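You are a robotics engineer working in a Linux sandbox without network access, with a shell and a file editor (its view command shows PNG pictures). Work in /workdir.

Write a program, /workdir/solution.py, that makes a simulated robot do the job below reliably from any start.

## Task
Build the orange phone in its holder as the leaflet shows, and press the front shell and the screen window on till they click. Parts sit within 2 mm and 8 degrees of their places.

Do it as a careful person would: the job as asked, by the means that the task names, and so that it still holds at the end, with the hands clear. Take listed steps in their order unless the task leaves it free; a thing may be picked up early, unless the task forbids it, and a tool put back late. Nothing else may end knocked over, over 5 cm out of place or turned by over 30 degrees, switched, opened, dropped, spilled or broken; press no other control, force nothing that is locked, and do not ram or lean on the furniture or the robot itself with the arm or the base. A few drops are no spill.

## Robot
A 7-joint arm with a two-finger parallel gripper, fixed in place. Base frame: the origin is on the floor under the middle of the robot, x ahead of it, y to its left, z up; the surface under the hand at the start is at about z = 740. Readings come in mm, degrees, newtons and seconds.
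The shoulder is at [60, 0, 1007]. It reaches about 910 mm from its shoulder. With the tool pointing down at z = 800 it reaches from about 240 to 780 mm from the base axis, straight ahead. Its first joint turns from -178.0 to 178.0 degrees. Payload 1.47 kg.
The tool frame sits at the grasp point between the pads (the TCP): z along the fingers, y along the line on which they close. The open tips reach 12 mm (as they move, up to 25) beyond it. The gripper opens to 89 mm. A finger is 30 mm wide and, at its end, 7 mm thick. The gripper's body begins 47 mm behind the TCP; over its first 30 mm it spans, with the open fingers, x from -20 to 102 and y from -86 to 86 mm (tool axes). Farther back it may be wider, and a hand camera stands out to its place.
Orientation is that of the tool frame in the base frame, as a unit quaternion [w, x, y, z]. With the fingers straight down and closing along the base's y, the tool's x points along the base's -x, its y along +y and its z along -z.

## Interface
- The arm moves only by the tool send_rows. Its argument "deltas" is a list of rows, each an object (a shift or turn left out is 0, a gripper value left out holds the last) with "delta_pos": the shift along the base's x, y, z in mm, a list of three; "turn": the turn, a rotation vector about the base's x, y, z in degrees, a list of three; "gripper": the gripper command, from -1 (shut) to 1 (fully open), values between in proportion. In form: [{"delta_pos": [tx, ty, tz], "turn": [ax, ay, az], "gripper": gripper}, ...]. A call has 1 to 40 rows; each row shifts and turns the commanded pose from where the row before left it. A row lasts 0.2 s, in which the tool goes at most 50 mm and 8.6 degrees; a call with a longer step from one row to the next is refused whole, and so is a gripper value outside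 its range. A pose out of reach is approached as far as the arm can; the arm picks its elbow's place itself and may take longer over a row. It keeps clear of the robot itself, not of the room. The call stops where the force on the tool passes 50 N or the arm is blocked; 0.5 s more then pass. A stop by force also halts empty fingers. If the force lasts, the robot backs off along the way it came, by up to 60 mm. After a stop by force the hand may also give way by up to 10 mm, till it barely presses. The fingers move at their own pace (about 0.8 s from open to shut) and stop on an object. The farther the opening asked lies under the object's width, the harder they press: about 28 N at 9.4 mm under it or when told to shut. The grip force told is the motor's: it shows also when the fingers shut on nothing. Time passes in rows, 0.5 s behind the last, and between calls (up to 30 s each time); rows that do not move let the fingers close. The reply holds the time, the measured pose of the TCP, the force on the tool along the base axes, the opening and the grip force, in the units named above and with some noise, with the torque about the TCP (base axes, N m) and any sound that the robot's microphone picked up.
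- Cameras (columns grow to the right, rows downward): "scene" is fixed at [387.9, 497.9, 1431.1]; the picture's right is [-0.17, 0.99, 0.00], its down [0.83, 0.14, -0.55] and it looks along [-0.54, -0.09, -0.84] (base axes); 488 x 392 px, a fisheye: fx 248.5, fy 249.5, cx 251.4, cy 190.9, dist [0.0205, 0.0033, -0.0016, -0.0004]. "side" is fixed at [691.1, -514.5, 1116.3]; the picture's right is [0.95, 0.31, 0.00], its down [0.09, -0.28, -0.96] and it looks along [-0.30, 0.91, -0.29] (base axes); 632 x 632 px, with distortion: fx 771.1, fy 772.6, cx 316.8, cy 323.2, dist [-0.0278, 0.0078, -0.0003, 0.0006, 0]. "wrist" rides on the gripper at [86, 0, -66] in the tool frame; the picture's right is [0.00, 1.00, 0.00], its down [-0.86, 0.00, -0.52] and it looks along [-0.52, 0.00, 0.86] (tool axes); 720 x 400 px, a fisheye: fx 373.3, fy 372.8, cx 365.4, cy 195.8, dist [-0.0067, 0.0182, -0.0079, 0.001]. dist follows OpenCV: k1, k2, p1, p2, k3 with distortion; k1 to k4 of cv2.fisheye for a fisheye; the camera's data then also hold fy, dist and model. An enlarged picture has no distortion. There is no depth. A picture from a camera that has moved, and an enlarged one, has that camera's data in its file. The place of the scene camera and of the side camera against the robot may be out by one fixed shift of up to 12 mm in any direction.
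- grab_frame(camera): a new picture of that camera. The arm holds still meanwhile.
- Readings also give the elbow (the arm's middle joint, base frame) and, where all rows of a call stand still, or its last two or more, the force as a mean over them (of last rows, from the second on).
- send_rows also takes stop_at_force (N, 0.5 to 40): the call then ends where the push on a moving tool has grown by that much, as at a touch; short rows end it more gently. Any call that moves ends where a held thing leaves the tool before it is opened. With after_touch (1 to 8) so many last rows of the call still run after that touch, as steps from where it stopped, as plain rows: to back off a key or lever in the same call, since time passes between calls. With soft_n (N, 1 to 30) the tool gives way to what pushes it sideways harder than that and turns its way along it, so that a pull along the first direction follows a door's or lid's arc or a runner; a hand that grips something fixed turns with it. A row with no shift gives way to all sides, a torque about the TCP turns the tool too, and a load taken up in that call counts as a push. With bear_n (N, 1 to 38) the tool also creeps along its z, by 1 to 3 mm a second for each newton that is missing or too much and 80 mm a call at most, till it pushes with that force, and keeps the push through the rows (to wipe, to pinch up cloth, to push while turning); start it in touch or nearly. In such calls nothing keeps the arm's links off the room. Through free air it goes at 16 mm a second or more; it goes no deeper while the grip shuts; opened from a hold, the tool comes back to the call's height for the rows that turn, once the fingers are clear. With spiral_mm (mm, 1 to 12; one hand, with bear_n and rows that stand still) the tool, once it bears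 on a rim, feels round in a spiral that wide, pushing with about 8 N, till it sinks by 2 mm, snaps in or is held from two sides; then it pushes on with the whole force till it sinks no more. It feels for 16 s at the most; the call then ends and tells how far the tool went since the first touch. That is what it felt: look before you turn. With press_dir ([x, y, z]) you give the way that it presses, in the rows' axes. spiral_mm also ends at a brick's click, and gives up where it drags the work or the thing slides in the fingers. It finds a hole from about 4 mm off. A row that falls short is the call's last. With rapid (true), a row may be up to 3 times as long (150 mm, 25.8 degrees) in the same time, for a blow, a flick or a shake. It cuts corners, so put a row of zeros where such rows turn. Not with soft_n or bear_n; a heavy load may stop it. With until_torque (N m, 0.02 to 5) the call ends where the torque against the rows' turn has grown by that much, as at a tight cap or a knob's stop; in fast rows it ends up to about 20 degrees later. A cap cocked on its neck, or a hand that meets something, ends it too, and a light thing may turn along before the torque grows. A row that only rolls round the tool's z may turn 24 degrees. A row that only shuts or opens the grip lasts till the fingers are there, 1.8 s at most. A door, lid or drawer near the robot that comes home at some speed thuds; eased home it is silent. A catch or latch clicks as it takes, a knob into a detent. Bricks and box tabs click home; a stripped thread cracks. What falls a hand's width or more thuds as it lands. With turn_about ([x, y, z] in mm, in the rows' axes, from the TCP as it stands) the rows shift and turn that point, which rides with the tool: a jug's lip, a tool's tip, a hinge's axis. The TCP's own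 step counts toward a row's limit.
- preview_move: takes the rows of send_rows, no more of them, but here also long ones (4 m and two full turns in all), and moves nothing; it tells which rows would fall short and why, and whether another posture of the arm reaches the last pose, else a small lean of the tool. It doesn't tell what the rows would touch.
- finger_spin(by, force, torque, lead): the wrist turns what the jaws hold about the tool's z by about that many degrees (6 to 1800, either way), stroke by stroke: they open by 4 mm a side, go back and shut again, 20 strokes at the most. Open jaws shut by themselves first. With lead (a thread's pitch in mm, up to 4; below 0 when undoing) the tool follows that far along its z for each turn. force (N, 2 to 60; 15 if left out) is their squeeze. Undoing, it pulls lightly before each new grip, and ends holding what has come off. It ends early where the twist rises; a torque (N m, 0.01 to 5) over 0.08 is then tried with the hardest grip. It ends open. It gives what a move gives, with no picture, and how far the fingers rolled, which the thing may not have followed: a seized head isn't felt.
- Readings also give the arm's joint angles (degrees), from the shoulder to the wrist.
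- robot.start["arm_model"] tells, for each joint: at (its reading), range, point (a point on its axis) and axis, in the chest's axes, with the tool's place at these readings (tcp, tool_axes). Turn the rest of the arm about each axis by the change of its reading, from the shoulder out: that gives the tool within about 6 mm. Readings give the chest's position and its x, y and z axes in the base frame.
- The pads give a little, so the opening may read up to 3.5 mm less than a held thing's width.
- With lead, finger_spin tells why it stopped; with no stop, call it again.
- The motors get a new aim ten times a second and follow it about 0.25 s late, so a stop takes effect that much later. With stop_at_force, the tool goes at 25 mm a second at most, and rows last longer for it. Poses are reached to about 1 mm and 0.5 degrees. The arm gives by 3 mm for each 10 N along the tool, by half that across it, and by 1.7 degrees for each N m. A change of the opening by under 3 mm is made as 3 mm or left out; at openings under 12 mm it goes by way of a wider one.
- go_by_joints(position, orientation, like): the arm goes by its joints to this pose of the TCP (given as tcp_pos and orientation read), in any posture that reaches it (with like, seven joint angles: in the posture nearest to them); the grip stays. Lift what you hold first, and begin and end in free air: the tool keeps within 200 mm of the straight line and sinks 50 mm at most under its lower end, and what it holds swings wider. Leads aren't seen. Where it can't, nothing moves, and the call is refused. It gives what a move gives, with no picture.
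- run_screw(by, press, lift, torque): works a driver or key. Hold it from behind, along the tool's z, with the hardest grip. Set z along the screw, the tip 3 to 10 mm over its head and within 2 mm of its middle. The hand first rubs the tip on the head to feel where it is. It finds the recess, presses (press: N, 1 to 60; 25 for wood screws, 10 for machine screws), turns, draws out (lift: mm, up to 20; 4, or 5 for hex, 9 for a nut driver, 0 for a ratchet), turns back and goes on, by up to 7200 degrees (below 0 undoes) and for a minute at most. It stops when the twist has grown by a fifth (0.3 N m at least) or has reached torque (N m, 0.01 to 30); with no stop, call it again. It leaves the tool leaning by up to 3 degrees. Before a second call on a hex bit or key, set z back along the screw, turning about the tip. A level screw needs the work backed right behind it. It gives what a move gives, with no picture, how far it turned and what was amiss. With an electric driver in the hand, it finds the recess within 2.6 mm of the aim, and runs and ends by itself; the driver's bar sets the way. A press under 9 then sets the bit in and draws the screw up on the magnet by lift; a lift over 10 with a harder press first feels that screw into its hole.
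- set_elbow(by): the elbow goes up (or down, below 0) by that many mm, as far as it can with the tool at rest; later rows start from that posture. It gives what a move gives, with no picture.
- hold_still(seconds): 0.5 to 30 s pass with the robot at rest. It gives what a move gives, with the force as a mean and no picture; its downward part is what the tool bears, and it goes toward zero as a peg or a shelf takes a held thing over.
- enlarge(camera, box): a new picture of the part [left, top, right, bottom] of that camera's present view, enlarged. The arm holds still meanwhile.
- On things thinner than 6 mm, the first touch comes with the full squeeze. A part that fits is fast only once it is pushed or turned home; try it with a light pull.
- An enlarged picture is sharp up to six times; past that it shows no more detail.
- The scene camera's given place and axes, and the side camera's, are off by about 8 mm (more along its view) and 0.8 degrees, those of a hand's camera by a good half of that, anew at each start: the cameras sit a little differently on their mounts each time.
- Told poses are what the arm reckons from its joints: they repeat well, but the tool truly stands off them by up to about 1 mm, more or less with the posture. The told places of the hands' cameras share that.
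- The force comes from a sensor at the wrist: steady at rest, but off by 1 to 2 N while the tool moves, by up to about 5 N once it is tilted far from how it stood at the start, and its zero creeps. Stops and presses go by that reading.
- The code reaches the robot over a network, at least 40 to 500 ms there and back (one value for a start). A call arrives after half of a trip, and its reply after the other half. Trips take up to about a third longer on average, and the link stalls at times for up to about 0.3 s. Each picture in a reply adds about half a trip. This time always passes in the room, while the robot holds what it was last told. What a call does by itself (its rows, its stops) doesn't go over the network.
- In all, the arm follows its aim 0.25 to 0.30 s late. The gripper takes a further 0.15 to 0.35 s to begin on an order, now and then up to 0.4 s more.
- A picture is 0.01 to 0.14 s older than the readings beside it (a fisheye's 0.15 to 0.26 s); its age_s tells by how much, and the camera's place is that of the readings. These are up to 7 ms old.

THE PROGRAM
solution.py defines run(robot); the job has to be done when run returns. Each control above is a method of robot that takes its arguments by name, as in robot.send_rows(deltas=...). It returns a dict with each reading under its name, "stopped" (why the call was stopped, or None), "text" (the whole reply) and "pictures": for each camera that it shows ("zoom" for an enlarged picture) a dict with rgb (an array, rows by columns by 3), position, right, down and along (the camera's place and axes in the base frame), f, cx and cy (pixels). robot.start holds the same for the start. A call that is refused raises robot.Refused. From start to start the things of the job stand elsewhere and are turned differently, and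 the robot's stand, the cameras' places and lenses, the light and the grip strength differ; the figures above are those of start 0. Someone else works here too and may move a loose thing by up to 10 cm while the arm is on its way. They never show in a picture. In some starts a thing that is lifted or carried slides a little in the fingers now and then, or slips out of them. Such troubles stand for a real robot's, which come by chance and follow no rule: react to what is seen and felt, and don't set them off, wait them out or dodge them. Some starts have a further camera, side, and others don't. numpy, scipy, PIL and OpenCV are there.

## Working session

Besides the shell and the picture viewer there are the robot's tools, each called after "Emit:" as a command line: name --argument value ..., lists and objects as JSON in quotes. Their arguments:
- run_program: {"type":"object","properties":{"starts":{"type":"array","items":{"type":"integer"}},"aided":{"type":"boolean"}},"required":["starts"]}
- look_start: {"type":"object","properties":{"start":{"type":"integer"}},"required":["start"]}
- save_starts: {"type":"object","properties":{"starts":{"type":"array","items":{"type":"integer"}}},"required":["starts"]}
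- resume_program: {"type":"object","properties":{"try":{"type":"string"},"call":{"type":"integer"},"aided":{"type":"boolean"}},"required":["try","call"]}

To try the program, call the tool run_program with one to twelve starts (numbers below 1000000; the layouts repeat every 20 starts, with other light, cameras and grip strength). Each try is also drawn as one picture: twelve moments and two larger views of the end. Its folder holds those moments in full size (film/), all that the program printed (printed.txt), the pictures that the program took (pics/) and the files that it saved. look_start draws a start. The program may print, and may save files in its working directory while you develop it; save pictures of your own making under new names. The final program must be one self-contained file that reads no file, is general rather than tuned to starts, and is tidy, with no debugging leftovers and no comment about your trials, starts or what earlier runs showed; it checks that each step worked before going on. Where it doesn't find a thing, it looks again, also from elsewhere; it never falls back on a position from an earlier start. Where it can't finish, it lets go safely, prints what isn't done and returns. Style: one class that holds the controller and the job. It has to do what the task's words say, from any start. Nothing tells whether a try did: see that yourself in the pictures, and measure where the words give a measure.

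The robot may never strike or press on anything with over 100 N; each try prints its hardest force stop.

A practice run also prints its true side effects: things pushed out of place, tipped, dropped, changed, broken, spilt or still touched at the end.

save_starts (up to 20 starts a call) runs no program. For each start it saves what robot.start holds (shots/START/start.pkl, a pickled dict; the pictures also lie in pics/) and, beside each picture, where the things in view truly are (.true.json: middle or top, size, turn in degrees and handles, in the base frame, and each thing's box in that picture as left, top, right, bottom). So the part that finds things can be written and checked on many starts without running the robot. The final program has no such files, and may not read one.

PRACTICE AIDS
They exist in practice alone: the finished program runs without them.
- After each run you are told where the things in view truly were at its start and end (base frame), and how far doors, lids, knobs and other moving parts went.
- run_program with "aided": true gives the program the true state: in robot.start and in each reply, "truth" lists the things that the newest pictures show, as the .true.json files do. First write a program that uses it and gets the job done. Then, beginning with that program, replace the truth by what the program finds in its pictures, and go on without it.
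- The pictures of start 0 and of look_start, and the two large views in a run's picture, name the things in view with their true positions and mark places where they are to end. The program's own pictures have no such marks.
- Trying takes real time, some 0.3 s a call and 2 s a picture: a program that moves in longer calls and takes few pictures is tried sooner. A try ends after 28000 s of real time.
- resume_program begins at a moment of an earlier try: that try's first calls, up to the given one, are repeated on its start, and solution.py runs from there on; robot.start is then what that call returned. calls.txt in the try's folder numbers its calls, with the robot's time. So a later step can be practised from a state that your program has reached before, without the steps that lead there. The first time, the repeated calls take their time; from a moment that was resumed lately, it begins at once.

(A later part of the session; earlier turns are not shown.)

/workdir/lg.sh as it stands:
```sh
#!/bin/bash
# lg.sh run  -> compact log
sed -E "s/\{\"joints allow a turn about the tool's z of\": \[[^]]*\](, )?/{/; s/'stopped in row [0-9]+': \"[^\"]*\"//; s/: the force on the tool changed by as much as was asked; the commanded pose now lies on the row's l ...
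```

View /workdir/v/a.png

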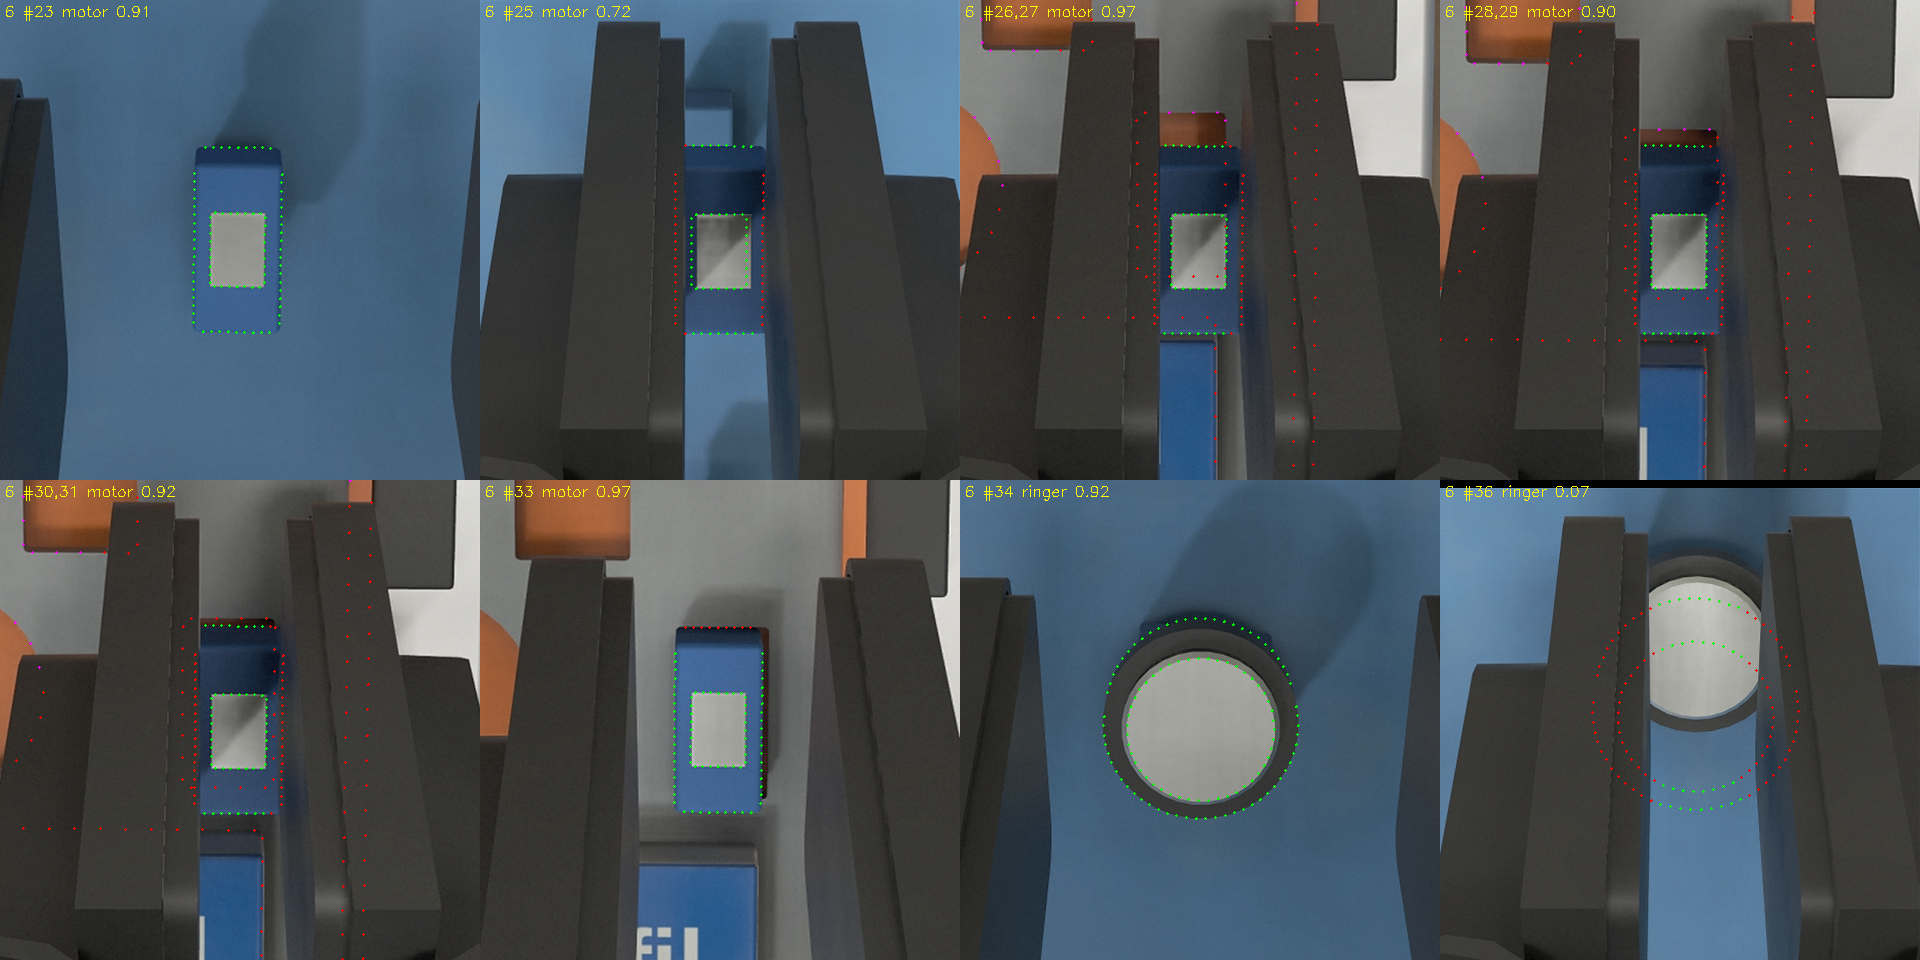

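```bash
cd /workdir; ./lg.sh 014_start3 | sed -n '/^PICK board/,$p' | grep -v -E "^(state|lean|RELEASE|INSERT)" | cut -c1-130 | awk '/^PICK call keys/{c=1} /^PICK shell/{c=2;n=0} /^PICK window/{c=3;n=0} /^touch/{n++} /^insert/{n=0} {if(n<3 || $1=="touch") print}' | head -190
```

```text
PICK board
301 send t=483.3 p=[605.8, 267.3, 855.0] F=[-0.6, -0.9, -0.9] o=47.5  
302 go_b t=485.9 p=[606.2, 267.8, 854.8] F=[-0.6, -1.1, -1.0] o=47.5 j=[79, 42, -63, 111, 73, 44, -68]  
303 send t=489.0 p=[832.6, 180.7, 800.4] F=[-0.5, -0.8, -0.9] o=57.6 j=[28, 76, -50, 43, 71, 60, -57]  
fit#120 board f=0.87 d=[ 0.3  -0.05 -0.36] [ 0.03 -0.07 -0.  ] at [221.41  52.46   2.05] [ 0.02 -0.07 -1.54]
305 send t=490.2 p=[832.6, 180.9, 800.5] F=[-0.5, -0.8, -0.9] o=57.6  
306 send t=493.0 p=[832.6, 181.1, 778.2] F=[-0.8, -0.9, -0.8] o=57.6 j=[27, 78, -49, 42, 72, 58, -57]  
307 send t=494.2 p=[832.6, 181.1, 778.3] F=[-0.9, -1.0, -0.7] o=50.0  
308 send t=496.2 p=[832.7, 180.9, 798.2] F=[-1.0, -1.2, -1.2] o=50.0  
fit#121 board f=0.86 d=[-0.63  0.32 -0.07] [ 0.04  0.04 -0.06] at [220.75  52.81  21.95] [-0.02  0.01 -1.59]
310 send t=499.6 p=[638.4, 300.0, 791.9] F=[-0.9, -0.9, -1.0] o=50.0 j=[70, 52, -54, 100, 80, 42, -69]  
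fit#122 board f=0.72 d=[-0.1   0.03 -0.07] [-0.18 -0.14  0.12] at [-0.82 -0.39 15.7 ] [ 0.04  0.01 -0.17]
fit#123 housing f=0.99 d=[-0.3   0.35 -0.  ] [-0.    0.    0.09] at [-0.19 -0.16 -0.52] [ 0.01  0.03 -0.14]
312 send t=501.6 p=[638.5, 300.1, 789.7] F=[-0.7, -1.0, -1.0] o=50.0  
313 send t=505.5 p=[638.8, 299.6, 783.7] F=[-0.7, -1.0, 0.2] o=50.0 STOP 16 
touch True part-seat [ 0.09 -0.58 -0.54] [-0.15 -0.05  0.05]
insert True
314 send t=507.0 p=[638.5, 300.7, 783.9] F=[-0.9, -0.9, -0.8] o=54.4  
315 send t=508.8 p=[638.9, 300.2, 807.4] F=[-0.9, -1.0, -0.9] o=54.4  
fit#124 housing f=1.00 d=[ 0.01 -0.42 -0.23] [-0.   -0.   -0.06] at [-0.18 -0.57 -0.76] [ 0.    0.02 -0.21]
fit#125 board f=0.61 d=[-0.44 -0.26 -0.38] [-0.03 -0.23  0.09] at [-0.62 -0.83  7.27] [-0.03 -0.21 -0.11]
=> board off [-0.44 -0.26 -0.38] [-0.03 -0.23  0.09] f=0.61 t=509
PICK earpiece
317 send t=514.2 p=[645.8, 89.7, 805.6] F=[-0.7, -1.1, -1.0] o=29.5 j=[56, 44, -58, 112, 81, 49, -92]  
fit#126 earpiece f=0.90 d=[0.12 0.21 0.  ] [ 0.    0.   -0.16] at [ 154.15 -145.62    2.47] [-0.02  0.   -1.55]
319 send t=516.4 p=[647.6, 91.3, 787.4] F=[-0.6, -1.0, -0.6] o=0.0  
320 send t=518.8 p=[647.3, 91.0, 785.5] F=[-0.8, -1.2, 0.1] o=0.0 STOP 9 
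touch True 
fit#127 earpiece f=0.00 d=[0. 0. 0.] [0. 0. 0.] at [ 154.15 -145.62    2.75] [-0.02  0.   -1.55]
321 send t=519.8 p=[646.0, 89.7, 791.1] F=[-0.7, -1.2, -1.1] o=0.0  
322 send t=521.0 p=[646.0, 89.7, 791.1] F=[-0.6, -1.1, -1.1] o=22.0  
323 send t=523.0 p=[646.4, 89.6, 784.0] F=[-0.5, -1.2, -0.9] o=22.0  
324 send t=524.2 p=[646.3, 89.6, 784.0] F=[-0.5, -1.1, -0.8] o=14.8  
325 send t=526.1 p=[646.2, 89.5, 804.1] F=[-0.6, -1.4, -0.9] o=14.8  
fit#128 earpiece f=0.99 d=[-0.03  0.53 -0.  ] [ 0.   -0.   -1.08] at [ 153.99 -145.08   22.93] [-0.02  0.03 -2.58]
327 send t=529.9 p=[680.6, 343.2, 795.5] F=[-0.8, -1.3, -0.9] o=14.8 j=[64, 59, -51, 85, 75, 45, -60]  
fit#129 earpiece f=0.66 d=[-0.01  0.01  0.  ] [ 0.    0.   -0.06] at [-1.17 58.   14.23] [ 0.04 -0.04 -0.45]
fit#130 board f=0.57 d=[ 0.   -0.19 -0.02] [-0.    0.    0.06] at [-0.62 -1.02  7.25] [-0.03 -0.21 -0.05]
329 send t=531.9 p=[680.4, 343.1, 793.5] F=[-0.7, -1.2, -1.0] o=14.8  
330 send t=534.5 p=[680.3, 342.8, 790.8] F=[-0.9, -1.3, -0.2] o=14.8 STOP 9 
touch True part-seat [-0.56  0.29  0.79] [-0.01  0.23  0.12]
fit#131 earpiece f=0.54 d=[0. 0. 0.] [ 0.    0.   -0.01] at [-1.28 57.73  9.26] [ 0.01 -0.03  0.01]
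fit#132 board f=0.00 d=[-0. -0.  0.] [-0.  0. -0.] at [-0.62 -1.02  7.25] [-0.03 -0.21 -0.05]
332 send t=535.5 p=[680.1, 342.8, 792.6] F=[-0.7, -1.3, -1.0] o=14.8  
333 send t=537.2 p=[680.4, 341.7, 792.5] F=[-0.8, -1.2, -0.9] o=14.8  
334 send t=539.7 p=[680.6, 342.0, 790.6] F=[-0.8, -1.2, -0.4] o=14.8 STOP 9 
touch True part-seat [ 0.26 -0.08  0.59] [-0.04  0.15 -0.01]
insert True
335 send t=540.9 p=[680.5, 342.0, 790.5] F=[-0.8, -1.1, -0.9] o=18.4  
336 send t=542.7 p=[680.2, 342.4, 814.5] F=[-0.9, -1.1, -1.0] o=18.4  
fit#133 board f=0.50 d=[-1.67  1.34 -0.36] [-0.   -0.    0.25] at [-2.28  0.32  6.88] [-0.03 -0.21  0.2 ]
fit#134 earpiece f=0.57 d=[ 2.03 -1.89  0.  ] [ 0.    0.   -0.18] at [-0.46 56.93  8.36] [-0.03 -0.21  0.02]
=> earpiece off [ 2.03 -1.89  0.  ] [ 0.    0.   -0.18] f=0.57 t=543
PICK screen
338 send t=547.3 p=[430.1, 393.1, 800.1] F=[-0.8, -0.5, 0.0] o=51.5 j=[100, 48, -63, 108, 51, 58, -31]  
fit#135 screen f=0.93 d=[-0.31 -0.82 -1.66] [-0.27 -0.04  0.  ] at [-213.37  -83.48    0.82] [-0.28 -0.04  0.39]
340 send t=548.5 p=[430.1, 393.2, 800.1] F=[-0.7, -0.6, 0.1] o=51.5  
341 send t=551.3 p=[430.2, 392.7, 777.1] F=[-0.7, -0.3, -0.1] o=51.5 j=[99, 50, -60, 108, 53, 56, -32]  
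342 send t=552.8 p=[430.2, 392.7, 777.3] F=[-0.6, -0.4, 0.0] o=43.9  
343 send t=554.8 p=[429.6, 392.7, 798.4] F=[-0.5, -0.4, -0.6] o=43.9  
fit#136 screen f=0.87 d=[ 0.15 -0.06  0.17] [-0.16 -0.02  0.1 ] at [-213.68  -84.05   21.97] [-0.21 -0.1   0.4 ]
345 send t=558.3 p=[655.9, 319.7, 790.0] F=[-0.7, -0.4, -0.6] o=43.9 j=[57, 66, -54, 65, 51, 71, -38]  
fit#137 screen f=0.81 d=[0.   0.06 0.06] [ 0.02  0.05 -0.02] at [-1.94 24.85 13.66] [ 0.02 -0.3  -0.02]
fit#138 board f=0.72 d=[ 1.82 -1.57  0.6 ] [ 0.01  0.02 -0.19] at [-0.46 -1.25  7.48] [-0.02 -0.19  0.01]
347 send t=560.4 p=[655.4, 317.5, 787.7] F=[-0.6, -0.4, -0.5] o=43.9  
348 send t=563.1 p=[656.0, 317.7, 785.3] F=[-1.2, -0.6, 0.3] o=43.9 STOP 9 
touch True part-seat [-0.13  0.79  0.02] [0.03 0.03 0.07]
insert True
349 send t=564.5 p=[656.0, 317.7, 785.3] F=[-1.0, -0.5, -0.3] o=47.9  
350 send t=566.3 p=[656.1, 317.4, 809.2] F=[-0.5, -0.4, -0.3] o=47.9  
fit#139 board f=0.64 d=[-0.21  0.99  0.31] [ 0.03 -0.01  0.26] at [-0.67 -0.26  7.79] [ 0.01 -0.2   0.27]
fit#140 screen f=0.71 d=[ 0.3   0.69 -0.98] [-0.39  0.32 -0.29] at [-0.49 24.43  8.32] [-0.38  0.11 -0.02]
=> screen off [ 0.3   0.69 -0.98] [-0.39  0.32 -0.29] f=0.71 t=566
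PICK number pad
352 send t=570.4 p=[376.5, 338.3, 799.8] F=[-0.8, -0.6, -0.1] o=51.8 j=[114, 38, -70, 126, 49, 50, -33]  
fit#141 number pad f=0.67 d=[ 0.26 -0.37 -0.64] [-0.15 -0.11 -0.28] at [-212.41 -159.89    1.86] [-0.17 -0.11  0.4 ]
354 send t=571.7 p=[376.6, 338.2, 799.8] F=[-0.7, -0.5, 0.0] o=51.8  
355 send t=574.5 p=[377.0, 337.3, 778.1] F=[-0.8, -0.6, 0.0] o=51.8 j=[111, 40, -66, 126, 52, 48, -34]  
356 send t=576.4 p=[377.1, 337.5, 778.4] F=[-0.7, -0.6, -0.1] o=40.7  
357 send t=578.4 p=[376.6, 337.4, 798.1] F=[-0.6, -0.4, -0.2] o=40.7  
fit#142 number pad f=0.18 d=[ 0.08 -0.16  0.01] [-0.39 -0.33 -0.36] at [-212.52 -160.49   21.76] [-0.31 -0.37 -0.04]
359 send t=582.0 p=[610.2, 269.6, 791.6] F=[-0.8, -0.8, -0.3] o=40.7 j=[66, 55, -55, 89, 50, 63, -47]  
fit#143 number pad f=0.22 d=[-0.04  0.06 -0.01] [-0.02  0.07 -0.15] at [ -0.16 -42.71  15.39] [ 0.08 -0.07 -0.16]
fit#144 board f=0.69 d=[-0.02 -0.36  0.11] [-0.    0.   -0.21] at [-0.69 -0.62  7.9 ] [ 0.01 -0.2   0.06]
361 send t=584.0 p=[609.3, 269.1, 789.6] F=[-0.6, -0.6, -0.4] o=40.7  
362 send t=586.6 p=[609.7, 269.2, 786.7] F=[-1.0, -0.9, 0.4] o=40.7 STOP 9 
touch True part-seat [0.79 0.85 0.72] [ 0.02  0.13 -0.18]
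fit#145 number pad f=0.15 d=[-0.72 -1.53  0.  ] [ 0.16 -0.36 -0.3 ] at [ -0.81 -44.89  10.3 ] [ 0.23 -0.41 -0.43]
fit#146 board f=0.66 d=[ 0.27 -0.21 -0.44] [ 0.   -0.    0.05] at [-0.42 -0.84  7.47] [ 0.01 -0.2   0.11]
364 send t=587.6 p=[609.5, 269.5, 789.2] F=[-0.9, -0.6, -0.5] o=40.7  
365 send t=589.5 p=[611.3, 269.4, 788.2] F=[-0.7, -0.6, -0.3] o=40.7  
366 send t=591.6 p=[611.3, 269.3, 786.8] F=[-1.0, -0.6, 0.4] o=40.7 STOP 8 
touch True part-seat [0.76 0.53 1.27] [-0.25 -0.06 -0.05]
fit#147 number pad f=0.16 d=[-0.54 -1.84  0.06] [-0.54 -0.47 -0.51] at [  0.11 -45.78  10.33] [-0.67 -0.69 -0.44]
fit#148 board f=0.67 d=[0.1  0.06 0.01] [ 0.  -0.   0.1] at [-0.31 -0.78  7.47] [ 0.01 -0.2   0.22]
368 send t=592.6 p=[611.2, 269.1, 788.9] F=[-0.8, -0.6, -0.5] o=40.7  
369 send t=594.4 p=[613.5, 270.8, 788.4] F=[-0.6, -0.5, -0.3] o=40.7  
370 send t=596.7 p=[613.4, 270.6, 786.7] F=[-1.2, -0.7, 0.5] o=40.7 STOP 9 
touch True part-seat [0.49 1.34 1.19] [-0.04 -0.21 -0.16]
touch True part-seat [1.15 0.98 0.49] [-0.08 -0.03  0.14]
insert True
375 send t=603.1 p=[613.7, 269.6, 786.4] F=[-0.9, -0.6, -0.1] o=47.5  
376 send t=605.0 p=[613.2, 270.2, 810.4] F=[-1.1, -0.7, -0.3] o=47.5  
fit#151 board f=0.50 d=[-0.34  2.09  0.99] [-0.    0.   -0.08] at [-0.73  1.59  8.9 ] [ 0.01 -0.2   0.04]
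fit#152 number pad f=0.29 d=[ 0.83  1.94 -0.55] [-0.6   0.13  0.1 ] at [  0.12 -39.97   9.84] [-0.59 -0.07  0.14]
=> number pad off [ 0.83  1.94 -0.55] [-0.6   0.13  0.1 ] f=0.29 t=605
PICK call keys
378 send t=608.5 p=[444.8, 274.9, 800.3] F=[-0.5, -0.6, -0.2] o=51.5 j=[99, 37, -66, 124, 46, 50, -42]  
fit#153 call keys f=0.52 d=[ 0.44 -0.07 -0.  ] [-0.   -0.   -0.06] at [-120.16 -155.99    2.49] [-0.02  0.    0.42]
380 send t=610.6 p=[444.7, 275.1, 786.5] F=[-0.9, -0.6, -0.3] o=0.0  
381 send t=612.3 p=[444.8, 275.3, 784.8] F=[-1.3, -0.7, 1.5] o=0.0 STOP 6 
touch True 
fit#154 call keys f=0.63 d=[-0.12  0.44 -0.  ] [-0.   -0.   -0.01] at [-120.29 -155.55    3.11] [-0.02  0.    0.41]
382 send t=613.1 p=[444.7, 275.1, 786.0] F=[-1.0, -0.7, 0.0] o=0.0  
383 send t=614.5 p=[444.9, 275.3, 786.0] F=[-1.0, -0.7, -0.2] o=50.8  
384 send t=616.5 p=[444.8, 275.3, 779.5] F=[-0.9, -0.7, 0.1] o=50.8  
385 send t=618.3 p=[445.0, 275.6, 778.6] F=[-0.9, -0.4, -0.2] o=50.8  
386 send t=620.1 p=[445.0, 275.6, 779.4] F=[-1.1, -0.7, -0.2] o=50.8  
387 send t=622.1 p=[445.3, 275.7, 779.9] F=[-1.6, -1.0, 2.6] o=41.0  
388 send t=624.1 p=[445.2, 275.2, 798.8] F=[-1.2, -0.6, -0.2] o=41.0  
fit#155 call keys f=0.54 d=[ 0.    0.51 -0.  ] [ 0.   -0.   -0.55] at [-120.05 -155.37   22.18] [ 0.06 -0.11 -0.15]
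390 send t=627.3 p=[630.6, 291.2, 793.1] F=[-1.1, -0.6, -0.1] o=41.0 j=[61, 58, -51, 79, 46, 66, -42]  
fit#156 call keys f=0.57 d=[ 0.   -0.01 -0.  ] [-0.   -0.    0.06] at [ -0.53 -12.93  16.34] [ 0.05 -0.09 -0.11]
fit#157 board f=0.57 d=[-1.1   0.    0.95] [ 0.    0.   -0.05] at [-1.84  1.59  9.84] [ 0.02 -0.2  -0.01]
392 send t=629.4 p=[630.2, 292.3, 792.3] F=[-1.3, -0.4, 1.8] o=41.0  
393 send t=631.0 p=[630.0, 292.3, 792.3] F=[-1.4, -0.3, 1.1] o=41.0 STOP 5 
touch True part-seat [0.28 0.37 4.12] [-0.08  0.1  -0.06]
fit#158 call keys f=0.58 d=[-0.    0.02 -0.  ] [-0.   -0.    0.07] at [ -1.9  -12.39  15.38] [ 0.03 -0.1  -0.03]
fit#159 board f=0.68 d=[-0.57  0.96 -0.23] [-0.    0.01 -0.24] at [-2.41  2.55  9.61] [ 0.01 -0.19 -0.25]
395 send t=632.0 p=[629.8, 291.9, 794.2] F=[-1.1, -0.7, -0.1] o=41.0  
396 send t=633.8 p=[630.2, 293.5, 792.2] F=[-2.3, -0.9, 3.6] o=41.0  
397 send t=635.6 p=[630.7, 293.6, 792.3] F=[-1.6, -0.9, 1.4] o=41.0 STOP 6 
touch True part-seat [0.48 0.84 4.35] [-0.07  0.09  0.14]
touch True part-seat [-0.09  1.05  3.5 ] [-0.08  0.08  0.21]
touch True part-seat [-0.5   0.04  3.96] [-0.08  0.08  0.27]
touch True part-seat [-0.53  0.13  3.61] [-0.08  0.07 -0.12]
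touch True part-seat [-0.06 -0.15  3.73] [-0.08  0.07 -0.07]
touch True part-seat [-0.06 -0.02  3.56] [-0.02 -0.09 -0.13]
touch True part-seat [ 0.25 -0.5   3.71] [-0.02 -0.09 -0.18]
touch True part-seat [ 0.62 -0.28  3.87] [-0.01 -0.1  -0.14]
touch True part-seat [-0.24  0.2   3.67] [-0.01 -0.1  -0.11]
insert False
432 send t=673.7 p=[629.2, 292.9, 794.5] F=[-1.2, -0.7, -0.1] o=48.2  
433 send t=675.5 p=[629.1, 292.5, 818.4] F=[-1.1, -0.6, -0.1] o=48.2  
fit#178 board f=0.65 d=[-0.04  0.43  0.84] [ 0.   -0.    0.08] at [-2.08  2.28 11.09] [ 0.02 -0.15 -0.23]
fit#179 call keys f=0.41 d=[-0.01 -1.78 -0.  ] [-0.   -0.    1.02] at [ -2.16 -13.99  12.58] [ 0.02 -0.15  0.8 ]
=> call keys off [-0.01 -1.78 -0.  ] [-0.   -0.    1.02] f=0.41 t=676
PICK shell
435 send t=688.3 p=[581.8, 415.8, 794.5] F=[-1.2, -0.6, -0.3] o=66.2  
fit#180 shell f=0.82 d=[-0.05  0.25 -0.03] [ 0.06 -0.04  0.17] at [-122.33   44.48   -4.59] [ 0.04 -0.04  0.51]
437 send t=689.5 p=[581.9, 415.7, 794.5] F=[-1.1, -0.7, -0.2] o=66.2  
438 send t=692.3 p=[582.1, 416.0, 772.6] F=[-1.1, -0.7, -0.1] o=66.2 j=[71, 57, -46, 84, 51, 50, -35]  
439 send t=693.5 p=[582.1, 416.1, 772.8] F=[-1.1, -0.6, -0.3] o=58.0  
440 send t=695.8 p=[581.7, 415.6, 800.0] F=[-1.2, -0.8, -0.4] o=58.0  
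fit#181 shell f=0.95 d=[-0.12  0.01 -0.08] [ 0.01 -0.1  -0.03] at [-122.38   43.65   22.49] [ 0.03 -0.05  0.43]
442 send t=698.5 p=[636.2, 298.1, 793.7] F=[-1.0, -0.6, -0.3] o=58.0 j=[62, 52, -48, 89, 52, 51, -48]  
fit#182 shell f=0.75 d=[ 0.    0.01 -0.02] [ 0.03  0.01 -0.  ] at [-0.62 -0.48 16.19] [ 0.22 -0.04 -0.03]
fit#183 housing f=0.00 d=[-0. -0.  0.] [ 0. -0. -0.] at [-0.18 -0.57 -0.76] [ 0.    0.02 -0.21]
444 send t=700.6 p=[636.2, 297.9, 791.5] F=[-1.0, -0.7, -0.3] o=58.0  
445 send t=703.7 p=[636.3, 298.0, 787.2] F=[-0.7, -0.5, 0.9] o=58.0 STOP 13 
touch True part-seat [-0.34  0.13  4.48] [ 0.13 -0.1   0.07]
fit#184 shell f=0.76 d=[ 0.01  0.01 -0.01] [ 0.05 -0.07 -0.  ] at [-0.65 -0.56  9.73] [ 0.22 -0.11 -0.06]
fit#185 housing f=0.00 d=[-0. -0.  0.] [ 0. -0. -0.] at [-0.18 -0.57 -0.76] [ 0.    0.02 -0.21]
447 send t=704.7 p=[636.0, 297.8, 789.0] F=[-1.0, -0.6, -0.1] o=58.0  
448 send t=706.6 p=[636.0, 298.0, 791.1] F=[-1.0, -0.5, -0.3] o=58.0  
449 send t=709.8 p=[636.5, 297.9, 787.4] F=[-1.0, -0.4, 0.8] o=58.0 STOP 13 
touch True part-seat [-0.12  0.22  4.66] [ 0.18 -0.18  0.07]
fit#186 shell f=0.78 d=[ 0. -0. -0.] [-0.01  0.01 -0.  ] at [-0.58 -0.49  9.73] [ 0.21 -0.11 -0.06]
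fit#187 housing f=0.00 d=[-0. -0.  0.] [ 0. -0. -0.] at [-0.18 -0.57 -0.76] [ 0.    0.02 -0.21]
451 send t=710.8 p=[636.0, 297.8, 788.9] F=[-1.0, -0.7, -0.4] o=58.0  
452 send t=712.6 p=[636.0, 297.9, 791.3] F=[-0.8, -0.7, -0.3] o=58.0  
453 send t=715.7 p=[636.1, 298.0, 787.1] F=[-1.1, -0.3, 0.7] o=58.0 STOP 13 
touch True part-seat [-0.47  0.    4.36] [ 0.18 -0.17  0.07]
touch True part-seat [0.09 0.27 4.46] [ 0.14 -0.19  0.06]
touch True part-seat [0.08 0.13 4.34] [ 0.14 -0.14  0.07]
touch True part-seat [ 0.09 -0.01  4.34] [ 0.14 -0.15  0.07]
touch True part-seat [-0.12  0.08  4.67] [ 0.15 -0.16  0.07]
touch True part-seat [ 0.16 -0.06  4.27] [ 0.18 -0.19  0.06]
touch True part-seat [ 0.09 -0.14  4.37] [ 0.16 -0.2   0.06]
touch True part-seat [ 0.44 -0.22  4.37] [ 0.13 -0.18  0.06]
insert False
484 send t=760.3 p=[636.3, 297.2, 789.0] F=[-1.2, -0.6, -0.2] o=61.6  
485 send t=762.1 p=[636.2, 297.2, 814.0] F=[-1.4, -0.4, -0.2] o=61.6  
fit#204 housing f=0.00 d=[-0. -0.  0.] [ 0. -0. -0.] at [-0.18 -0.57 -0.76] [ 0.    0.02 -0.21]
fit#205 shell f=0.65 d=[0.74 0.17 0.93] [ 0.67 -0.91  0.38] at [ 0.57 -0.41  6.17] [ 0.67 -0.89  0.18]
=> shell off [0.74 0.17 0.93] [ 0.67 -0.91  0.38] f=0.65 t=762
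PRESS shell
487 send t=764.7 p=[639.4, 299.6, 795.3] F=[-0.7, -0.2, 1.2] o=44.3  
488 send t=766.7 p=[639.7, 299.8, 795.2] F=[-1.3, -0.5, 1.5] o=44.3 STOP 7 
touch True 
```

```bash
cd /workdir; python vf.py 014_start3 122,123 125 130,129 133,134 138,137 139,140 -c 3 -s 640 -z 4; cp v/a.png v/b.png;  python vf.py 014_start3 141 142 143,144 152,151 153 155 156,157 179,178 -c 4 -s 480 -z 8
```

```text
(no output)
```

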